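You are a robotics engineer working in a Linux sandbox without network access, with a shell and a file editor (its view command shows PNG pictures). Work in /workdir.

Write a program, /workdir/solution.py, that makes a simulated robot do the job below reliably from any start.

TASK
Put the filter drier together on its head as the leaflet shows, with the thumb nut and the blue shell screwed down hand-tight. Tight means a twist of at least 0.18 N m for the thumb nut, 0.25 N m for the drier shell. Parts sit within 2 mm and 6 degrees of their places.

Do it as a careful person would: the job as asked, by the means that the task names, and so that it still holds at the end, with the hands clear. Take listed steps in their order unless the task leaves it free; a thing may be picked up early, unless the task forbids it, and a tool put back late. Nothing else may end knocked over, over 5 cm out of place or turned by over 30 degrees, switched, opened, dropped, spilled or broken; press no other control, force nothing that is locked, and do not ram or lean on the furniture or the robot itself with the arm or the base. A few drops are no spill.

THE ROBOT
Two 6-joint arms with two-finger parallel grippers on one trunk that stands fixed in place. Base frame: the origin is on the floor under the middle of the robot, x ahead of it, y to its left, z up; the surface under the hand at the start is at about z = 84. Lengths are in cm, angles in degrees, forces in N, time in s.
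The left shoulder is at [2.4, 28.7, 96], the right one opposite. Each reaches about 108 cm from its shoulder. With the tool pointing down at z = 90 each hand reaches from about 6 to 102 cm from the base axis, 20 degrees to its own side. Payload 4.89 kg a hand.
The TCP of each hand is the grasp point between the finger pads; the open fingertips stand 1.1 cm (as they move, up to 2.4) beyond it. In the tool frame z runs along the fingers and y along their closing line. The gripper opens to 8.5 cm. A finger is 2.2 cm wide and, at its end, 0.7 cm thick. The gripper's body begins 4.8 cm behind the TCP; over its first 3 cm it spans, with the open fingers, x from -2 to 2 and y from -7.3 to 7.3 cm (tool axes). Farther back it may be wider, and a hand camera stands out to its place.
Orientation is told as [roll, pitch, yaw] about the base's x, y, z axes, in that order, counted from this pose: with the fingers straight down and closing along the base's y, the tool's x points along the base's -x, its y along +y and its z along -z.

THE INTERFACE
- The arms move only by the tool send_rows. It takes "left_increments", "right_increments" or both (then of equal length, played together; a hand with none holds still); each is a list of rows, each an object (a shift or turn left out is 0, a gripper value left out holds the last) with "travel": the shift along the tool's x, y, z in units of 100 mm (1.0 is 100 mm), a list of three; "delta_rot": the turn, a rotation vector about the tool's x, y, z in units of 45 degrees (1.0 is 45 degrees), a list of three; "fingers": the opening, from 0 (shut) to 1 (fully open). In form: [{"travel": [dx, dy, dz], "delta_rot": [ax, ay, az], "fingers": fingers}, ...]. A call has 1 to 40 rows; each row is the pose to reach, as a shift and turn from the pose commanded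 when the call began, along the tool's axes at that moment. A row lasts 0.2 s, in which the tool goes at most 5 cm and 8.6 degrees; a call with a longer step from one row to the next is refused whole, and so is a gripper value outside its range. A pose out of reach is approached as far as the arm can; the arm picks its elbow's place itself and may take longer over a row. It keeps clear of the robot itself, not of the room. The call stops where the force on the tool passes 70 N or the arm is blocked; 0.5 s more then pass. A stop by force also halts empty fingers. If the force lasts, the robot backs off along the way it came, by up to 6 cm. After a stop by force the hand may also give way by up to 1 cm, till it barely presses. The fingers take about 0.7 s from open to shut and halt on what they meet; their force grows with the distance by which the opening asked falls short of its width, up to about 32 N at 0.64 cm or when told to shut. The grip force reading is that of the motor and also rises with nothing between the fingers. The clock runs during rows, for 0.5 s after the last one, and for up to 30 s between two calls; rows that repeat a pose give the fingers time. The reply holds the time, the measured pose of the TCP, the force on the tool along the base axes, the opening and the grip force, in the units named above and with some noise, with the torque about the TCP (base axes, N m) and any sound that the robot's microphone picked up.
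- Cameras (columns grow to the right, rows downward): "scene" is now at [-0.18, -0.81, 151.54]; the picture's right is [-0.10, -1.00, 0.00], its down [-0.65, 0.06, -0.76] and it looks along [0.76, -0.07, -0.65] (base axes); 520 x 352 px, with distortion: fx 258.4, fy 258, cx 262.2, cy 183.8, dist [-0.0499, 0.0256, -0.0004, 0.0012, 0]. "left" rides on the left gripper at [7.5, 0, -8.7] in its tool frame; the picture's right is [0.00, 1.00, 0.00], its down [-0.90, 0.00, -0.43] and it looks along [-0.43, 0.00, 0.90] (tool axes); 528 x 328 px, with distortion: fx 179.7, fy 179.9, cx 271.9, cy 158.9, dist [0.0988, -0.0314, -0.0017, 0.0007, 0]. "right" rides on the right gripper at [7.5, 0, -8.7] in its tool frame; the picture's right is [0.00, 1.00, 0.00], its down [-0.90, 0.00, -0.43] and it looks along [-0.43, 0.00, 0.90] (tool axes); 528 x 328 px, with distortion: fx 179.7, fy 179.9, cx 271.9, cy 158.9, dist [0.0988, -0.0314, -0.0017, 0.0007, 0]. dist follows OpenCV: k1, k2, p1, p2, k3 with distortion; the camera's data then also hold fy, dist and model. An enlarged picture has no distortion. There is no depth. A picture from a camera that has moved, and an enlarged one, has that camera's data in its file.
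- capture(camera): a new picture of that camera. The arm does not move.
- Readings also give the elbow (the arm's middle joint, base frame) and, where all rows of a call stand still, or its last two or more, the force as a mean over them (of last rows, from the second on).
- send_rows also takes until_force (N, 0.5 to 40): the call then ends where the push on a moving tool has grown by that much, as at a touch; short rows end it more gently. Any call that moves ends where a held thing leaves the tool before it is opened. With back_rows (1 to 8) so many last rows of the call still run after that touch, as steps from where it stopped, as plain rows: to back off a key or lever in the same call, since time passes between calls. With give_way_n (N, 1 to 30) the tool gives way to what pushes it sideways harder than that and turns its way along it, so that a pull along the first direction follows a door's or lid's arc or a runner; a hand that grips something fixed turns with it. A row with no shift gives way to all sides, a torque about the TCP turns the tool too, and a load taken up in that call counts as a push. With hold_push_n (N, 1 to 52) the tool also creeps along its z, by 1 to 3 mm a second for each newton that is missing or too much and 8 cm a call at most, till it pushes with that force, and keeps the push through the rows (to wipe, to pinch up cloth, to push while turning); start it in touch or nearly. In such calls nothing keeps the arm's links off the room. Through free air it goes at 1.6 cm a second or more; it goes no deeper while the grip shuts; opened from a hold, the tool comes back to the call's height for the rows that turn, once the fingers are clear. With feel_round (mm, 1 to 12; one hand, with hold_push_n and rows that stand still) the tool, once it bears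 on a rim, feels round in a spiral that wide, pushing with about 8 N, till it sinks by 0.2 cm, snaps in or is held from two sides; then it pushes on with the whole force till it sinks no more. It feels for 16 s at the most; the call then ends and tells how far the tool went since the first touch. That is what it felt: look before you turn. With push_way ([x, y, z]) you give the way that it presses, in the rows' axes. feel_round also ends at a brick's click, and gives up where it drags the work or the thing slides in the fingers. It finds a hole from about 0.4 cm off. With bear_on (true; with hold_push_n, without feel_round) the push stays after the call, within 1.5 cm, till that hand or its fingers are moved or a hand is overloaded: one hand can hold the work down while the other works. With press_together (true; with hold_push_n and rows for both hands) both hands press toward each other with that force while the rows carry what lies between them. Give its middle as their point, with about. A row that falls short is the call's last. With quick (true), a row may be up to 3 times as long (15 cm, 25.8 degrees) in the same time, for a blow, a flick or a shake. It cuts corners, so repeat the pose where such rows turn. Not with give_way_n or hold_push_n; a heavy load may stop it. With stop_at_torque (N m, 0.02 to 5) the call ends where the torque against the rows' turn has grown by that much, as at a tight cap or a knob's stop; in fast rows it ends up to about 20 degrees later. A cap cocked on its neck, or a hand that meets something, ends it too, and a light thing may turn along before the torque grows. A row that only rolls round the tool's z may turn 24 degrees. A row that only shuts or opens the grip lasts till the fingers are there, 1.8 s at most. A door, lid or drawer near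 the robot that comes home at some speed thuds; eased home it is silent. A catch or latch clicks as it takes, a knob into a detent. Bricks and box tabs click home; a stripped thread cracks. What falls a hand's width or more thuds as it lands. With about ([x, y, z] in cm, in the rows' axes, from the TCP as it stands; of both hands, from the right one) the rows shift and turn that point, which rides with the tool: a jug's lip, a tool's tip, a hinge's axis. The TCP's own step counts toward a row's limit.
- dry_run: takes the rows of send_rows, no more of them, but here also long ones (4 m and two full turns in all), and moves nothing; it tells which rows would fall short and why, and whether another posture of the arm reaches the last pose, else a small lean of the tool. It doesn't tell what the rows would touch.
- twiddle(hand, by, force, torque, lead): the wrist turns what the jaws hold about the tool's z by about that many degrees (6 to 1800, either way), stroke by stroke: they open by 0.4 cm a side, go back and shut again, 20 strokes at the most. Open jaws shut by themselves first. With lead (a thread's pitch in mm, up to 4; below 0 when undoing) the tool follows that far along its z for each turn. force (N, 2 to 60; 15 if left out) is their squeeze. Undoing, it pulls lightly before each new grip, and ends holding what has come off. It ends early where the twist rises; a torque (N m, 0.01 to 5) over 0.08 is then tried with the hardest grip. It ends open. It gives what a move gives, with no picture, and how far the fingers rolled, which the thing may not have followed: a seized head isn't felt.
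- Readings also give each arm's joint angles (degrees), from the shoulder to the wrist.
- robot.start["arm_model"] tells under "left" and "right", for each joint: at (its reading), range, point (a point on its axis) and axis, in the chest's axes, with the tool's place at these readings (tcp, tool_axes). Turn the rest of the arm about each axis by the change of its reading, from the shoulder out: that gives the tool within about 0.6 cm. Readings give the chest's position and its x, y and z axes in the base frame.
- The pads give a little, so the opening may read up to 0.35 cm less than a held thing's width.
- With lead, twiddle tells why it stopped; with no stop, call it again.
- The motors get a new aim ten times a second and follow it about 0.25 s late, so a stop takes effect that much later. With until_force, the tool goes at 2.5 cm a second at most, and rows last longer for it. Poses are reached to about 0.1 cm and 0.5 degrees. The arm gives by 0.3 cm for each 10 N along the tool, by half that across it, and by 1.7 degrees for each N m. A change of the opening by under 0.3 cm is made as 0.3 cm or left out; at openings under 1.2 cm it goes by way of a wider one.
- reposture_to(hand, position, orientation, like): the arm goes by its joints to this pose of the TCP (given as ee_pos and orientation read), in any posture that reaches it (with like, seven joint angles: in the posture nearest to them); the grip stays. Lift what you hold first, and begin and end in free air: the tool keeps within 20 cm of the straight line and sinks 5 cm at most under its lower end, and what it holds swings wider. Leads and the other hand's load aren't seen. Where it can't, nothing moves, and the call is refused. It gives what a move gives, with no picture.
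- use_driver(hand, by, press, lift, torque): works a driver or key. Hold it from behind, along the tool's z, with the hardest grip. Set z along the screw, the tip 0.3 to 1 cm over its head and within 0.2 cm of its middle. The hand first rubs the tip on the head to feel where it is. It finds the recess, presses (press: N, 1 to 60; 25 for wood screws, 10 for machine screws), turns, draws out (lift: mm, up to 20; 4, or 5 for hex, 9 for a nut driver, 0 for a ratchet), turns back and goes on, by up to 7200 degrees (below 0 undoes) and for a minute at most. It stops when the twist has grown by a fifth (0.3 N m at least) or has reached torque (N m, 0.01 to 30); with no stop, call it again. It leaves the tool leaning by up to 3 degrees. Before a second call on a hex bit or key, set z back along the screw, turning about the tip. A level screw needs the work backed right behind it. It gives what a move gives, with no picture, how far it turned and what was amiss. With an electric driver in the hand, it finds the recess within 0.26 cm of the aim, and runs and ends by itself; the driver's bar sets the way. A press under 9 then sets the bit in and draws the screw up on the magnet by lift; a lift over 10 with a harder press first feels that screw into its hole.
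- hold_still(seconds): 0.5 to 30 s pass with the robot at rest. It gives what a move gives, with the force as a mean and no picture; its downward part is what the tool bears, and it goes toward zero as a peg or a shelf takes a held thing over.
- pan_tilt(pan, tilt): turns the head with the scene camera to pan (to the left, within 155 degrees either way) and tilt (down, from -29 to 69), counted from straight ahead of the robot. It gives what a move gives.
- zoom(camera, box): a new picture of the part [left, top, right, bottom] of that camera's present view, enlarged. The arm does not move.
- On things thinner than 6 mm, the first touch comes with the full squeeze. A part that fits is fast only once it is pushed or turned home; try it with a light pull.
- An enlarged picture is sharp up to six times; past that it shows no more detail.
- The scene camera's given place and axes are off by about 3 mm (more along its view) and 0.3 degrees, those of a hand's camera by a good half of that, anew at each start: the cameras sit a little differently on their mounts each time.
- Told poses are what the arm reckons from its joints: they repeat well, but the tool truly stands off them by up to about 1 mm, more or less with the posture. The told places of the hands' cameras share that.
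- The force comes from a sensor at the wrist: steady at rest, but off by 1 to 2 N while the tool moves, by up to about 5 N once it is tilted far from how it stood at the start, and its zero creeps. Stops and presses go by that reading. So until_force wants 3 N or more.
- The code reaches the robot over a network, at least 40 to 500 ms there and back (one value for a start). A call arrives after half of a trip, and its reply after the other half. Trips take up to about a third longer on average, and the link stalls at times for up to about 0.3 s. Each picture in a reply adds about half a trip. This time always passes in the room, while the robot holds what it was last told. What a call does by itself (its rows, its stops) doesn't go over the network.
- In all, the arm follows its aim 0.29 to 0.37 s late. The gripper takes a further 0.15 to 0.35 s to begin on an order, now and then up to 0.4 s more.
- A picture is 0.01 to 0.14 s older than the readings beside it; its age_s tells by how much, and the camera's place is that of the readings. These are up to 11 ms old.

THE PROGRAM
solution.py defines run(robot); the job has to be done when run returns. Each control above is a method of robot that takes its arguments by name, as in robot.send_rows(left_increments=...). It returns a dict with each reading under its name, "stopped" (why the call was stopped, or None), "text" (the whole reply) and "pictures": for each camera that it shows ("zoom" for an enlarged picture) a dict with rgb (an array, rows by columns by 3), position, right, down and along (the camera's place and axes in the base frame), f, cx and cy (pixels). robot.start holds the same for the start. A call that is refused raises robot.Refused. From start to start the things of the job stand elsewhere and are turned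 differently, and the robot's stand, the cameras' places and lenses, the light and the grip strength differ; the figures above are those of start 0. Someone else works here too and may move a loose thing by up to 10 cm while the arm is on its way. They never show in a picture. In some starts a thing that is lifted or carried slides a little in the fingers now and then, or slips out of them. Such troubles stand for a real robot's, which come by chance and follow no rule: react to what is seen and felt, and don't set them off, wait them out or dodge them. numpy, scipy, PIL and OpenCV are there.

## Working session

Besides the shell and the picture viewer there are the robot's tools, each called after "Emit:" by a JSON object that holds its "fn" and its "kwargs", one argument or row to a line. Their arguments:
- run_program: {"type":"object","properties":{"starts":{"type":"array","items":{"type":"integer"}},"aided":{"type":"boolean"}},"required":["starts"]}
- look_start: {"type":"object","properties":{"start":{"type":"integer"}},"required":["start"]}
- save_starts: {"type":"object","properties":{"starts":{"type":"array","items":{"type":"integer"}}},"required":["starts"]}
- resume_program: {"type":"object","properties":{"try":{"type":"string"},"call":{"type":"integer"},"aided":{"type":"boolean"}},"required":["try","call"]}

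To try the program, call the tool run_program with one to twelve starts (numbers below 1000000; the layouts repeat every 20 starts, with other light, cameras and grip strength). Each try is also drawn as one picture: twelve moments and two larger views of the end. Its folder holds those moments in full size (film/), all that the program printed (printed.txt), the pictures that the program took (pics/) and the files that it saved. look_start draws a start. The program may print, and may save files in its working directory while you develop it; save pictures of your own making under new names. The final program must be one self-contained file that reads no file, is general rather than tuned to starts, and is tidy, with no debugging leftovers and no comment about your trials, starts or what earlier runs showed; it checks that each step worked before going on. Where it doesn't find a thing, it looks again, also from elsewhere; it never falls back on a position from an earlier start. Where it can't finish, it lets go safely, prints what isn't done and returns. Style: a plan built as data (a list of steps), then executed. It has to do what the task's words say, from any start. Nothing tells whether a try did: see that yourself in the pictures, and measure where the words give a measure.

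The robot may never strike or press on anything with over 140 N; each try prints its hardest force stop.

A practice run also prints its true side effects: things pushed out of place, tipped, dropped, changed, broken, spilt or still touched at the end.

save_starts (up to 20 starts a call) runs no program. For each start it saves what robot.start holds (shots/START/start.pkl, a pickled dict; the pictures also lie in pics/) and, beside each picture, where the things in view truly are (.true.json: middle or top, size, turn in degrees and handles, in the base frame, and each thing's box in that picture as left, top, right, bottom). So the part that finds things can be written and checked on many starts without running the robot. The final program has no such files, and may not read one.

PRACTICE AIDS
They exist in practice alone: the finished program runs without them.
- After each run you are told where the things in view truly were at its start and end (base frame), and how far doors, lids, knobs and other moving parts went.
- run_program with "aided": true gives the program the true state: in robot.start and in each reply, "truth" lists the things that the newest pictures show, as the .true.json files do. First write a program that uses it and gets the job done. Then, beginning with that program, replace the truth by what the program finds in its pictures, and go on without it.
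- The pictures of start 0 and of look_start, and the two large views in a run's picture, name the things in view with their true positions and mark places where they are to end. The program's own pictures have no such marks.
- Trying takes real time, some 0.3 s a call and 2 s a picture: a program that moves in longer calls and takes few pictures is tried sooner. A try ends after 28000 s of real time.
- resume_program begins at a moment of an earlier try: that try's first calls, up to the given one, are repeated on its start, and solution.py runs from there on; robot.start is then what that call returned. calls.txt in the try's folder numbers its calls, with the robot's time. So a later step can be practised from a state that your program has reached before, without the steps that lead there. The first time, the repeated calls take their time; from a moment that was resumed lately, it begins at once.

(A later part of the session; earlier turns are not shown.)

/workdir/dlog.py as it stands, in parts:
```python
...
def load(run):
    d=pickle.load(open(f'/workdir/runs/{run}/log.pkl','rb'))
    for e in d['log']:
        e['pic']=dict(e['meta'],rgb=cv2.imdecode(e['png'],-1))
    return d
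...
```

Emit:
{"fn": "run_program", "kwargs": {
  "starts": [26,27,28,29,30,31,32,33,34,35],
  "aided": true
}}

```text
start 26: the program ran to its end; ended at 772 s after 270 calls; force stops 0; side effects: none; picture: runs/028_start26/film.png
truly, at the start (base frame, cm): sealing ring middle [61.0, 6.0, 85.7], turned -90.0 degrees; strainer middle [51.7, -2.5, 84.6], turned -78.0 degrees; desiccant core middle [60.1, -16.8, 87.0], turned -170.0 degrees; thumb nut middle [77.1, -16.9, 84.7], turned 13.0 degrees; drier shell middle [72.5, -29.1, 86.9], turned -56.0 degrees; vice jaw middle [51.0, 31.0, 91.0], slid to 0.0 (shut 0.0, open 8.0); vice screw bar middle [43.5, 31.0, 88.6], turned to 0.0 degrees (shut 0.0, open 200.0); left carton flap middle [86.3, -47.5, 108.1], turned to 100.0 degrees (shut 0.0, open 190.0)
truly, at the end (base frame, cm): sealing ring middle [70.0, -8.0, 87.8], turned -73.0 degrees; strainer middle [70.0, -8.0, 89.6], turned -77.0 degrees; desiccant core middle [70.1, -8.0, 93.2], turned -171.0 degrees; drier shell middle [70.0, -8.0, 93.4], turned 178.0 degrees; vice screw bar middle [43.5, 31.0, 88.6], turned to 0.0 degrees (shut 0.0, open 200.0); vice jaw middle [51.0, 31.0, 91.0], slid to 0.0 (shut 0.0, open 8.0)
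truly, parts that move: vice jaw slides from 0 (shut) to 80 (open) mm: 0 at the start, 0 to 0 on the way, 0 at the end; vice screw bar turns from 0 (shut) to 200 (open) degrees: 0 at the start, 0 to 0 on the way, 0 at the end; left carton flap turns from 0 (shut) to 190 (open) degrees: 100 at the start, 100 to 100 on the way, 100 at the end; back carton flap turns from 0 (shut) to 190 (open) degrees: 104 at the start, 104 to 104 on the way, 104 at the end; front carton flap turns from 0 (shut) to 190 (open) degrees: 98 at the start, 98 to 98 on the way, 98 at the end
put the strainer on: the fingers did not get a hold on the strainer
The thumb nut is down and has borne 0.27 N m.
The drier shell is down and has borne 0.38 N m.
The filter drier is assembled and tight.

start 27: the program ran to its end; ended at 1337 s after 421 calls; force stops 0; side effects: none; picture: runs/028_start27/film.png
truly, at the start (base frame, cm): sealing ring middle [60.2, 16.3, 85.7], turned -89.0 degrees; strainer middle [75.0, 25.1, 84.6], turned 11.0 degrees; desiccant core middle [57.2, 2.2, 87.0], turned -94.0 degrees; thumb nut middle [69.1, 11.3, 84.7], turned -122.0 degrees; drier shell middle [58.8, -8.7, 86.9], turned -104.0 degrees; vice jaw middle [51.0, 41.0, 91.0], slid to 0.0 (shut 0.0, open 8.0); vice screw bar middle [43.5, 41.0, 88.6], turned to 0.0 degrees (shut 0.0, open 200.0); left carton flap middle [86.3, -37.5, 108.1], turned to 100.0 degrees (shut 0.0, open 190.0)
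truly, at the end (base frame, cm): sealing ring middle [70.0, 1.9, 87.8], turned -91.0 degrees; strainer middle [70.0, 2.0, 89.6], turned 12.0 degrees; desiccant core middle [70.1, 2.0, 93.2], turned -76.0 degrees; thumb nut middle [70.0, 2.0, 96.8], turned 163.0 degrees; drier shell middle [70.0, 2.0, 93.4], turned 146.0 degrees; vice screw bar middle [43.5, 41.0, 88.6], turned to 0.0 degrees (shut 0.0, open 200.0); vice jaw middle [51.0, 41.0, 91.0], slid to 0.0 (shut 0.0, open 8.0)
truly, parts that move: vice jaw slides from 0 (shut) to 80 (open) mm: 0 at the start, 0 to 0 on the way, 0 at the end; vice screw bar turns from 0 (shut) to 200 (open) degrees: 0 at the start, 0 to 0 on the way, 0 at the end; left carton flap turns from 0 (shut) to 190 (open) degrees: 100 at the start, 100 to 100 on the way, 100 at the end; back carton flap turns from 0 (shut) to 190 (open) degrees: 104 at the start, 104 to 104 on the way, 104 at the end; front carton flap turns from 0 (shut) to 190 (open) degrees: 98 at the start, 98 to 98 on the way, 98 at the end
put the desiccant core on: the desiccant core slipped out of the fingers
put the thumb nut on: the thumb nut slipped out of the fingers
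put the thumb nut on: the thumb nut was put down, to be taken anew
put the thumb nut on: the thumb nut slipped out of the fingers
The thumb nut is down and has borne 0.20 N m.
put the shell on: the drier shell slipped out of the fingers
put the shell on: the drier shell slipped out of the fingers
put the shell on: the drier shell is not where it was seen
The drier shell is down and has borne 0.38 N m.
The filter drier is assembled and tight.

start 28: the program ran to its end; ended at 855 s after 256 calls; force stops 0; side effects: none; picture: runs/028_start28/film.png
truly, at the start (base frame, cm): sealing ring middle [71.0, 6.0, 85.7], turned -90.0 degrees; strainer middle [82.1, 17.8, 84.6], turned -131.0 degrees; desiccant core middle [88.6, -2.0, 87.0], turned 94.0 degrees; thumb nut middle [64.4, -4.4, 84.7], turned 122.0 degrees; drier shell middle [83.0, 5.6, 86.9], turned 176.0 degrees; vice screw bar middle [53.5, 31.0, 88.6], turned to 0.0 degrees (shut 0.0, open 200.0); vice jaw middle [61.0, 31.0, 91.0], slid to 0.0 (shut 0.0, open 8.0)
truly, at the end (base frame, cm): sealing ring middle [80.0, -8.0, 87.8], turned -78.0 degrees; strainer middle [80.0, -8.0, 89.6], turned -147.0 degrees; desiccant core middle [80.0, -8.0, 93.2], turned 108.0 degrees; thumb nut middle [80.0, -8.0, 96.9], turned 137.0 degrees; drier shell middle [80.0, -8.0, 93.4], turned -171.0 degrees; vice screw bar middle [53.5, 31.0, 88.6], turned to 0.0 degrees (shut 0.0, open 200.0); vice jaw middle [61.0, 31.0, 91.0], slid to 0.0 (shut 0.0, open 8.0)
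truly, parts that move: vice screw bar turns from 0 (shut) to 200 (open) degrees: 0 at the start, 0 to 0 on the way, 0 at the end; vice jaw slides from 0 (shut) to 80 (open) mm: 0 at the start, 0 to 0 on the way, 0 at the end; left carton flap turns from 0 (shut) to 190 (open) degrees: 100 at the start, 100 to 100 on the way, 100 at the end; back carton flap turns from 0 (shut) to 190 (open) degrees: 104 at the start, 104 to 104 on the way, 104 at the end
The thumb nut is down and has borne 0.27 N m.
The drier shell is down and has borne 0.30 N m.
The filter drier is assembled and tight.

start 29: the program ran to its end; ended at 657 s after 229 calls; force stops 0; side effects: none; picture: runs/028_start29/film.png
truly, at the start (base frame, cm): sealing ring middle [51.3, 10.5, 85.7], turned -87.0 degrees; strainer middle [53.6, 20.3, 84.6], turned -124.0 degrees; desiccant core middle [67.2, 0.5, 87.0], turned 133.0 degrees; thumb nut middle [59.6, 7.1, 84.7], turned 113.0 degrees; drier shell middle [53.3, -13.5, 86.9], turned -42.0 degrees; vice jaw middle [41.0, 36.0, 91.0], slid to 0.0 (shut 0.0, open 8.0); left carton flap middle [76.3, -42.5, 108.1], turned to 100.0 degrees (shut 0.0, open 190.0); vice screw bar middle [33.5, 36.0, 88.6], turned to 0.0 degrees (shut 0.0, open 200.0)
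truly, at the end (base frame, cm): sealing ring middle [60.0, -3.0, 87.8], turned -72.0 degrees; strainer middle [60.0, -3.0, 89.6], turned -154.0 degrees; desiccant core middle [60.1, -3.0, 93.2], turned 118.0 degrees; thumb nut middle [60.0, -3.0, 96.8], turned 152.0 degrees; drier shell middle [60.0, -3.0, 93.4], turned -151.0 degrees; vice jaw middle [41.0, 36.0, 91.0], slid to 0.0 (shut 0.0, open 8.0); vice screw bar middle [33.5, 36.0, 88.6], turned to 0.0 degrees (shut 0.0, open 200.0); left carton flap middle [76.3, -42.5, 108.1], turned to 100.0 degrees (shut 0.0, open 190.0)
truly, parts that move: vice jaw slides from 0 (shut) to 80 (open) mm: 0 at the start, 0 to 0 on the way, 0 at the end; left carton flap turns from 0 (shut) to 190 (open) degrees: 100 at the start, 100 to 100 on the way, 100 at the end; vice screw bar turns from 0 (shut) to 200 (open) degrees: 0 at the start, 0 to 0 on the way, 0 at the end; back carton flap turns from 0 (shut) to 190 (open) degrees: 104 at the start, 104 to 104 on the way, 104 at the end
The thumb nut is down and has borne 0.27 N m.
The drier shell is down and has borne 0.38 N m.
The filter drier is assembled and tight.

start 30: the program ran to its end; ended at 825 s after 287 calls; force stops 0; side effects: none; picture: runs/028_start30/film.png
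truly, at the start (base frame, cm): sealing ring middle [51.0, 21.0, 85.7], turned -90.0 degrees; strainer middle [65.3, 25.1, 84.6], turned 146.0 degrees; desiccant core middle [47.5, 8.2, 87.0], turned -29.0 degrees; thumb nut middle [61.3, 17.1, 84.7], turned -61.0 degrees; drier shell middle [73.2, 12.9, 86.9], turned -133.0 degrees; vice jaw middle [41.0, 46.0, 91.0], slid to 0.0 (shut 0.0, open 8.0); vice screw bar middle [33.5, 46.0, 88.6], turned to 0.0 degrees (shut 0.0, open 200.0); left carton flap middle [76.3, -32.5, 108.1], turned to 100.0 degrees (shut 0.0, open 190.0)
truly, at the end (base frame, cm): sealing ring middle [60.1, 6.9, 87.8], turned -90.0 degrees; strainer middle [60.0, 7.0, 89.6], turned 176.0 degrees; desiccant core middle [60.0, 7.0, 93.2], turned -173.0 degrees; thumb nut middle [60.0, 7.0, 96.8], turned -46.0 degrees; drier shell middle [60.0, 7.0, 93.4], turned 160.0 degrees; vice jaw middle [41.0, 46.0, 91.0], slid to 0.0 (shut 0.0, open 8.0); vice screw bar middle [33.5, 46.0, 88.6], turned to 0.0 degrees (shut 0.0, open 200.0); left carton flap middle [76.3, -32.5, 108.1], turned to 100.0 degrees (shut 0.0, open 190.0)
truly, parts that move: vice jaw slides from 0 (shut) to 80 (open) mm: 0 at the start, 0 to 0 on the way, 0 at the end; vice screw bar turns from 0 (shut) to 200 (open) degrees: 0 at the start, 0 to 0 on the way, 0 at the end; left carton flap turns from 0 (shut) to 190 (open) degrees: 100 at the start, 100 to 100 on the way, 100 at the end; back carton flap turns from 0 (shut) to 190 (open) degrees: 104 at the start, 104 to 104 on the way, 104 at the end
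put the desiccant core on: the desiccant core slipped out of the fingers
put the desiccant core on: the desiccant core slipped out of the fingers
The thumb nut is down and has borne 0.27 N m.
The drier shell is down and has borne 0.38 N m.
The filter drier is assembled and tight.

start 31: the program ran to its end; ended at 755 s after 247 calls; force stops 0; side effects: none; picture: runs/028_start31/film.png
truly, at the start (base frame, cm): sealing ring middle [55.9, 11.3, 85.7], turned -84.0 degrees; strainer middle [65.4, -21.9, 84.6], turned 154.0 degrees; desiccant core middle [49.3, -3.5, 87.0], turned 48.0 degrees; thumb nut middle [48.3, 19.5, 84.7], turned 163.0 degrees; drier shell middle [53.5, -28.0, 86.9], turned -35.0 degrees; left carton flap middle [81.3, -42.5, 108.1], turned to 100.0 degrees (shut 0.0, open 190.0); vice jaw middle [46.0, 36.0, 91.0], slid to 0.0 (shut 0.0, open 8.0); vice screw bar middle [38.5, 36.0, 88.6], turned to 0.0 degrees (shut 0.0, open 200.0)
truly, at the end (base frame, cm): sealing ring middle [65.0, -3.0, 87.8], turned -59.0 degrees; strainer middle [65.0, -3.0, 89.6], turned 161.0 degrees; desiccant core middle [65.1, -3.0, 93.2], turned 48.0 degrees; thumb nut middle [65.0, -3.0, 96.8], turned 158.0 degrees; drier shell middle [65.0, -3.0, 93.4], turned -152.0 degrees; vice jaw middle [46.0, 36.0, 91.0], slid to 0.0 (shut 0.0, open 8.0); vice screw bar middle [38.5, 36.0, 88.6], turned to 0.0 degrees (shut 0.0, open 200.0)
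truly, parts that move: left carton flap turns from 0 (shut) to 190 (open) degrees: 100 at the start, 100 to 100 on the way, 100 at the end; vice jaw slides from 0 (shut) to 80 (open) mm: 0 at the start, 0 to 0 on the way, 0 at the end; vice screw bar turns from 0 (shut) to 200 (open) degrees: 0 at the start, 0 to 0 on the way, 0 at the end; back carton flap turns from 0 (shut) to 190 (open) degrees: 104 at the start, 104 to 104 on the way, 104 at the end; front carton flap turns from 0 (shut) to 190 (open) degrees: 98 at the start, 98 to 98 on the way, 98 at the end
The thumb nut is down and has borne 0.27 N m.
The drier shell is down and has borne 0.38 N m.
The filter drier is assembled and tight.

start 32: the program ran to its end; ended at 800 s after 290 calls; force stops 0; side effects: none; picture: runs/028_start32/film.png
truly, at the start (base frame, cm): sealing ring middle [65.8, 10.3, 85.7], turned -93.0 degrees; strainer middle [59.4, 1.9, 84.6], turned 47.0 degrees; desiccant core middle [87.4, 2.3, 87.0], turned -163.0 degrees; thumb nut middle [62.0, -5.2, 84.7], turned -177.0 degrees; drier shell middle [75.9, 11.8, 86.9], turned 67.0 degrees; vice jaw middle [56.0, 36.0, 91.0], slid to 0.0 (shut 0.0, open 8.0); vice screw bar middle [48.5, 36.0, 88.6], turned to 0.0 degrees (shut 0.0, open 200.0)
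truly, at the end (base frame, cm): sealing ring middle [75.0, -3.0, 87.8], turned -82.0 degrees; strainer middle [75.0, -3.0, 89.6], turned -43.0 degrees; desiccant core middle [75.1, -3.0, 93.2], turned 168.0 degrees; thumb nut middle [75.0, -3.0, 96.9], turned -161.0 degrees; drier shell middle [75.0, -3.0, 93.4], turned 153.0 degrees; vice screw bar middle [48.5, 36.0, 88.6], turned to 0.0 degrees (shut 0.0, open 200.0); vice jaw middle [56.0, 36.0, 91.0], slid to 0.0 (shut 0.0, open 8.0)
truly, parts that move: vice jaw slides from 0 (shut) to 80 (open) mm: 0 at the start, 0 to 0 on the way, 0 at the end; vice screw bar turns from 0 (shut) to 200 (open) degrees: 0 at the start, 0 to 0 on the way, 0 at the end; left carton flap turns from 0 (shut) to 190 (open) degrees: 100 at the start, 100 to 100 on the way, 100 at the end; back carton flap turns from 0 (shut) to 190 (open) degrees: 104 at the start, 104 to 104 on the way, 104 at the end
put the desiccant core on: the desiccant core is not where it was seen
The thumb nut is down and has borne 0.27 N m.
put the shell on: the drier shell slipped out of the fingers
put the shell on: the drier shell is not where it was seen
The drier shell is down and has borne 0.38 N m.
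The filter drier is assembled and tight.

start 33: the program ran to its end; ended at 768 s after 221 calls; force stops 0; side effects: none; picture: runs/028_start33/film.png
truly, at the start (base frame, cm): sealing ring middle [56.0, 16.0, 85.7], turned -90.0 degrees; strainer middle [64.4, 17.7, 84.6], turned 164.0 degrees; desiccant core middle [49.9, 23.7, 87.0], turned 69.0 degrees; thumb nut middle [75.2, -0.5, 84.7], turned 15.0 degrees; drier shell middle [59.9, -12.9, 86.9], turned -19.0 degrees; vice jaw middle [46.0, 41.0, 91.0], slid to 0.0 (shut 0.0, open 8.0); vice screw bar middle [38.5, 41.0, 88.6], turned to 0.0 degrees (shut 0.0, open 200.0); left carton flap middle [81.3, -37.5, 108.1], turned to 100.0 degrees (shut 0.0, open 190.0)
truly, at the end (base frame, cm): sealing ring middle [65.0, 2.0, 87.8], turned -67.0 degrees; strainer middle [65.0, 2.0, 89.6], turned 104.0 degrees; desiccant core middle [65.1, 2.0, 93.2], turned 53.0 degrees; thumb nut middle [65.0, 2.0, 96.8], turned 29.0 degrees; drier shell middle [65.0, 2.0, 93.4], turned -148.0 degrees; vice jaw middle [46.0, 41.0, 91.0], slid to 0.0 (shut 0.0, open 8.0); vice screw bar middle [38.5, 41.0, 88.6], turned to 0.0 degrees (shut 0.0, open 200.0)
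truly, parts that move: vice jaw slides from 0 (shut) to 80 (open) mm: 0 at the start, 0 to 0 on the way, 0 at the end; vice screw bar turns from 0 (shut) to 200 (open) degrees: 0 at the start, 0 to 0 on the way, 0 at the end; left carton flap turns from 0 (shut) to 190 (open) degrees: 100 at the start, 100 to 100 on the way, 100 at the end; back carton flap turns from 0 (shut) to 190 (open) degrees: 104 at the start, 104 to 104 on the way, 104 at the end
The thumb nut is down and has borne 0.24 N m.
The drier shell is down and has borne 0.38 N m.
The filter drier is assembled and tight.

start 34: the program ran to its end; ended at 833 s after 287 calls; force stops 0; side effects: none; picture: runs/028_start34/film.png
truly, at the start (base frame, cm): sealing ring middle [65.8, 16.5, 85.7], turned -89.0 degrees; strainer middle [78.2, 16.5, 84.6], turned -170.0 degrees; desiccant core middle [58.0, 13.7, 87.0], turned -90.0 degrees; thumb nut middle [85.0, 12.3, 84.7], turned 72.0 degrees; drier shell middle [61.3, 0.3, 86.9], turned -127.0 degrees; vice jaw middle [56.0, 41.0, 91.0], slid to 0.0 (shut 0.0, open 8.0); vice screw bar middle [48.5, 41.0, 88.6], turned to 0.0 degrees (shut 0.0, open 200.0)
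truly, at the end (base frame, cm): sealing ring middle [75.0, 1.9, 87.8], turned -86.0 degrees; strainer middle [75.0, 2.0, 89.6], turned -160.0 degrees; desiccant core middle [75.0, 2.0, 93.2], turned -108.0 degrees; thumb nut middle [75.0, 2.0, 96.9], turned 87.0 degrees; drier shell middle [75.0, 2.0, 93.4], turned 155.0 degrees; vice screw bar middle [48.5, 41.0, 88.6], turned to 0.0 degrees (shut 0.0, open 200.0); vice jaw middle [56.0, 41.0, 91.0], slid to 0.0 (shut 0.0, open 8.0)
truly, parts that move: vice jaw slides from 0 (shut) to 80 (open) mm: 0 at the start, 0 to 0 on the way, 0 at the end; vice screw bar turns from 0 (shut) to 200 (open) degrees: 0 at the start, 0 to 0 on the way, 0 at the end; left carton flap turns from 0 (shut) to 190 (open) degrees: 100 at the start, 100 to 100 on the way, 100 at the end; back carton flap turns from 0 (shut) to 190 (open) degrees: 104 at the start, 104 to 104 on the way, 104 at the end
put the desiccant core on: the desiccant core slipped out of the fingers
put the desiccant core on: the fingers did not get a hold on the desiccant core
The thumb nut is down and has borne 0.27 N m.
The drier shell is down and has borne 0.38 N m.
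The filter drier is assembled and tight.

start 35: the program ran to its end; ended at 746 s after 240 calls; force stops 0; side effects: none; picture: runs/028_start35/film.png
truly, at the start (base frame, cm): sealing ring middle [61.0, 5.2, 85.7], turned -91.0 degrees; strainer middle [58.1, -2.4, 84.6], turned 90.0 degrees; desiccant core middle [73.7, 11.1, 87.0], turned 90.0 degrees; thumb nut middle [71.0, 2.2, 84.7], turned 87.0 degrees; drier shell middle [73.5, -17.0, 86.9], turned 5.0 degrees; vice jaw middle [51.0, 31.0, 91.0], slid to 0.0 (shut 0.0, open 8.0); vice screw bar middle [43.5, 31.0, 88.6], turned to 0.0 degrees (shut 0.0, open 200.0)
truly, at the end (base frame, cm): sealing ring middle [70.0, -8.1, 87.8], turned -70.0 degrees; strainer middle [70.0, -8.0, 89.6], turned 120.0 degrees; desiccant core middle [70.0, -8.0, 93.2], turned 75.0 degrees; thumb nut middle [70.0, -8.0, 96.8], turned -175.0 degrees; drier shell middle [70.0, -8.0, 93.4], turned 155.0 degrees; vice screw bar middle [43.5, 31.0, 88.6], turned to 0.0 degrees (shut 0.0, open 200.0); vice jaw middle [51.0, 31.0, 91.0], slid to 0.0 (shut 0.0, open 8.0)
truly, parts that move: vice jaw slides from 0 (shut) to 80 (open) mm: 0 at the start, 0 to 0 on the way, 0 at the end; vice screw bar turns from 0 (shut) to 200 (open) degrees: 0 at the start, 0 to 0 on the way, 0 at the end; left carton flap turns from 0 (shut) to 190 (open) degrees: 100 at the start, 100 to 100 on the way, 100 at the end; back carton flap turns from 0 (shut) to 190 (open) degrees: 104 at the start, 104 to 104 on the way, 104 at the end
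The thumb nut is down and has borne 0.27 N m.
The drier shell is down and has borne 0.38 N m.
The filter drier is assembled and tight.
```

```bash
cd /workdir; grep "nut\|twiddle\|shell" runs/028_start26/detail.txt | grep -v "pick_out" | tail -22 | cut -c1-200; echo; grep "twiddle" runs/028_start27/detail.txt | cut -c1-260; python3 - <<'E'
from dlog import *
d=load('028_start26')
for e in d['log'][-30:]:
    if 'thumb nut' in e['fresh']: print(e['n'],e['truth']['thumb nut']['centre'],end='; ')
E
```

```text
178-180 t=364 tell_ends nut: [ 76.97 -16.87  84.65] tilt 0 az 0 sc 0.83 | err [-0.13  0.03 -0.05] tilt 0 yaw 13.0
180-180 t=364 plan_grasp nut: right tilt 0 cost 0.0
182-183 t=371 look_at r nut: [ 76.95 -16.89  84.65] tilt 0 az 0 sc 0.77 | err [-0.15  0.01 -0.05] tilt 0 yaw 13.0
180-189 t=383 pick_up nut: done
199-202 t=403 inspect nut: [70.   -8.   97.42] tilt 0 az 133 sc 0.69 | err [-0.    0.   -0.18] tilt 0 yaw 43.0
170-202 t=403 put_on nut: done
      [212 t=485] twiddle:  fingers rolled: 1060.0 strokes: 7
      [213 t=550] twiddle:  fingers rolled: 900.0 strokes: 6
      [214 t=586] twiddle: the twist at the wrist rose to the torque asked for fingers rolled: 186.0 strokes: 4
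215-218 t=592 inspect nut: [69.96 -8.04 96.78] tilt 0 az 121 sc 0.68 | err [-0.04 -0.04 -0.12] tilt 0 yaw 59.0
202-218 t=592 screw_down nut: done
218-226 t=597 find shell: [ 72.46 -29.16  86.88] tilt 90 az -56 sc 0.76 | err [-0.04 -0.06 -0.02] tilt 90 yaw -56.0
226-228 t=605 tell_ends shell: [ 72.46 -29.16  86.88] tilt 90 az -56 sc 0.76 | err [-0.04 -0.06 -0.02] tilt 90 yaw -56.0
228-228 t=605 plan_grasp shell: right tilt 25 cost 1.9
230-231 t=610 look_at r shell: [ 72.53 -29.2   86.87] tilt 90 az -56 sc 0.79 | err [ 0.03 -0.1  -0.03] tilt 90 yaw -56.0
228-239 t=625 pick_up shell: done
251-254 t=657 inspect shell: [69.98 -8.03 93.78] tilt 0 az -148 sc 0.84 | err [-0.02 -0.03 -0.22] tilt 0 yaw 180.0
218-254 t=657 put_on shell: done
      [264 t=739] twiddle:  fingers rolled: 1060.0 strokes: 7
      [265 t=761] twiddle: the twist at the wrist rose to the torque asked for fingers rolled: 18.0 strokes: 2
266-269 t=767 inspect shell: [69.96 -8.02 93.24] tilt 0 az 180 sc 0.78 | err [-0.04 -0.02 -0.16] tilt 0 yaw 178.0
254-269 t=767 screw_down shell: done

      [291 t=737] twiddle:  fingers rolled: 1060.0 strokes: 7
      [292 t=801] twiddle:  fingers rolled: 900.0 strokes: 6
      [293 t=878] twiddle:  fingers rolled: 596.0 strokes: 8
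      [294 t=885] twiddle:  fingers rolled: 36.0 strokes: 1
      [295 t=903] twiddle:  fingers rolled: 60.0 strokes: 2
      [296 t=922] twiddle:  fingers rolled: 60.0 strokes: 3
      [297 t=947] twiddle: the twist at the wrist rose to the torque asked for fingers rolled: 35.0 strokes: 2
      [415 t=1301] twiddle:  fingers rolled: 1040.0 strokes: 7
      [416 t=1325] twiddle: the twist at the wrist rose to the torque asked for fingers rolled: 44.0 strokes: 2
149 [77.1, -16.9, 84.7]; 158 [77.1, -16.9, 84.7]; 160 [77.1, -16.9, 84.7]; 170 [77.1, -16.9, 84.7]; 172 [77.1, -16.9, 84.7]; 173 [77.1, -16.9, 84.7]; 174 [77.1, -16.9, 84.7]; 175 [77.1, -16.9, 84.7]; 176 [77.1, -16.9, 84.7]; 177 [77.1, -16.9, 84.7]; 178 [77.1, -16.9, 84.7]; 180 [77.1, -16.9, 84.7]; 183 [77.1, -16.9, 84.7]; 190 [77.0, -16.9, 88.6]; 192 [70.1, -8.0, 100.5]; 202 [70.0, -8.0, 97.6]; 218 [70.0, -8.0, 96.9]; 220 [70.0, -8.0, 96.9]; 221 [70.0, -8.0, 96.9]; 222 [70.0, -8.0, 96.9]; 223 [70.0, -8.0, 96.9]; 224 [70.0, -8.0, 96.9]; 225 [70.0, -8.0, 96.9]; 226 [70.0, -8.0, 96.9]; 228 [70.0, -8.0, 96.9]; 231 [70.0, -8.0, 96.9]; 240 [70.0, -8.0, 96.9]; 242 [70.0, -8.0, 96.9]; 254 [70.0, -8.0, 96.9]; 269 [70.0, -8.0, 96.9]; 
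```

View /workdir/runs/028_start26/film.png

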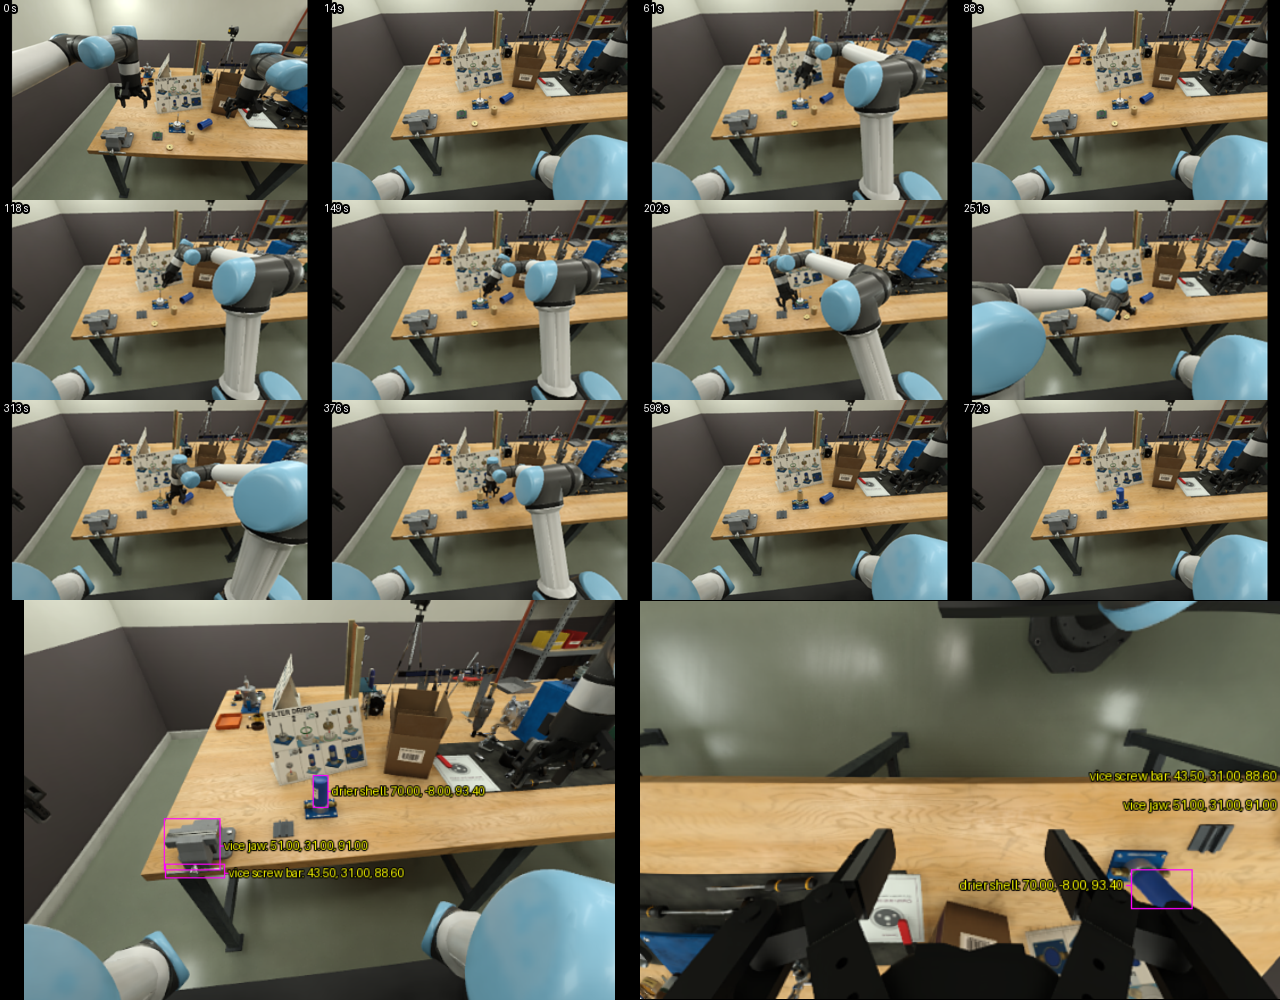

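```bash
cd /workdir && ls && wc -l src/*.py && cat build.py && python3 build.py && wc -l solution.py && awk 'length>120{print FILENAME": "FNR}' solution.py | head; python3 -m pyflakes solution.py 2>&1 | head
```

```text
build.py
dev_aided.py
dev_log.py
dlog.py
ed.py
lib0.py
meas0.py
mont.py
pics
runs
shots
solution.py
src
src_old_aided
start0
t_a.py
t_b.py
t_c.py
t_cal.py
t_cal2.py
t_cal3.py
t_crop.py
t_d.py
t_dim.py
t_dim2.py
t_glob.py
t_kin.py
t_lay.py
t_loc.py
t_mask.py
t_mc.py
t_neg.py
t_rob.py
v
x_drop.py
x_nut.py
x_ring.py
  214 src/a_base.py
  123 src/b_view.py
  199 src/c_arm.py
   80 src/d1_outline.py
  165 src/d2_fit.py
  180 src/d3_find.py
  311 src/e_plan.py
   46 src/f1_move.py
  228 src/f2_look.py
  222 src/f3_job.py
   53 src/h_run.py
 1821 total
import sys,glob
s=''.join(open(f).read() for f in sorted(glob.glob('/workdir/src/*.py')))
for f in sys.argv[1:]: s+=open(f).read()
open('/workdir/solution.py','w').write(s);compile(s,'solution.py','exec');print(len(s.split('\n')),'lines')
1822 lines
1821 solution.py
python3.13: No module named pyflakes
```

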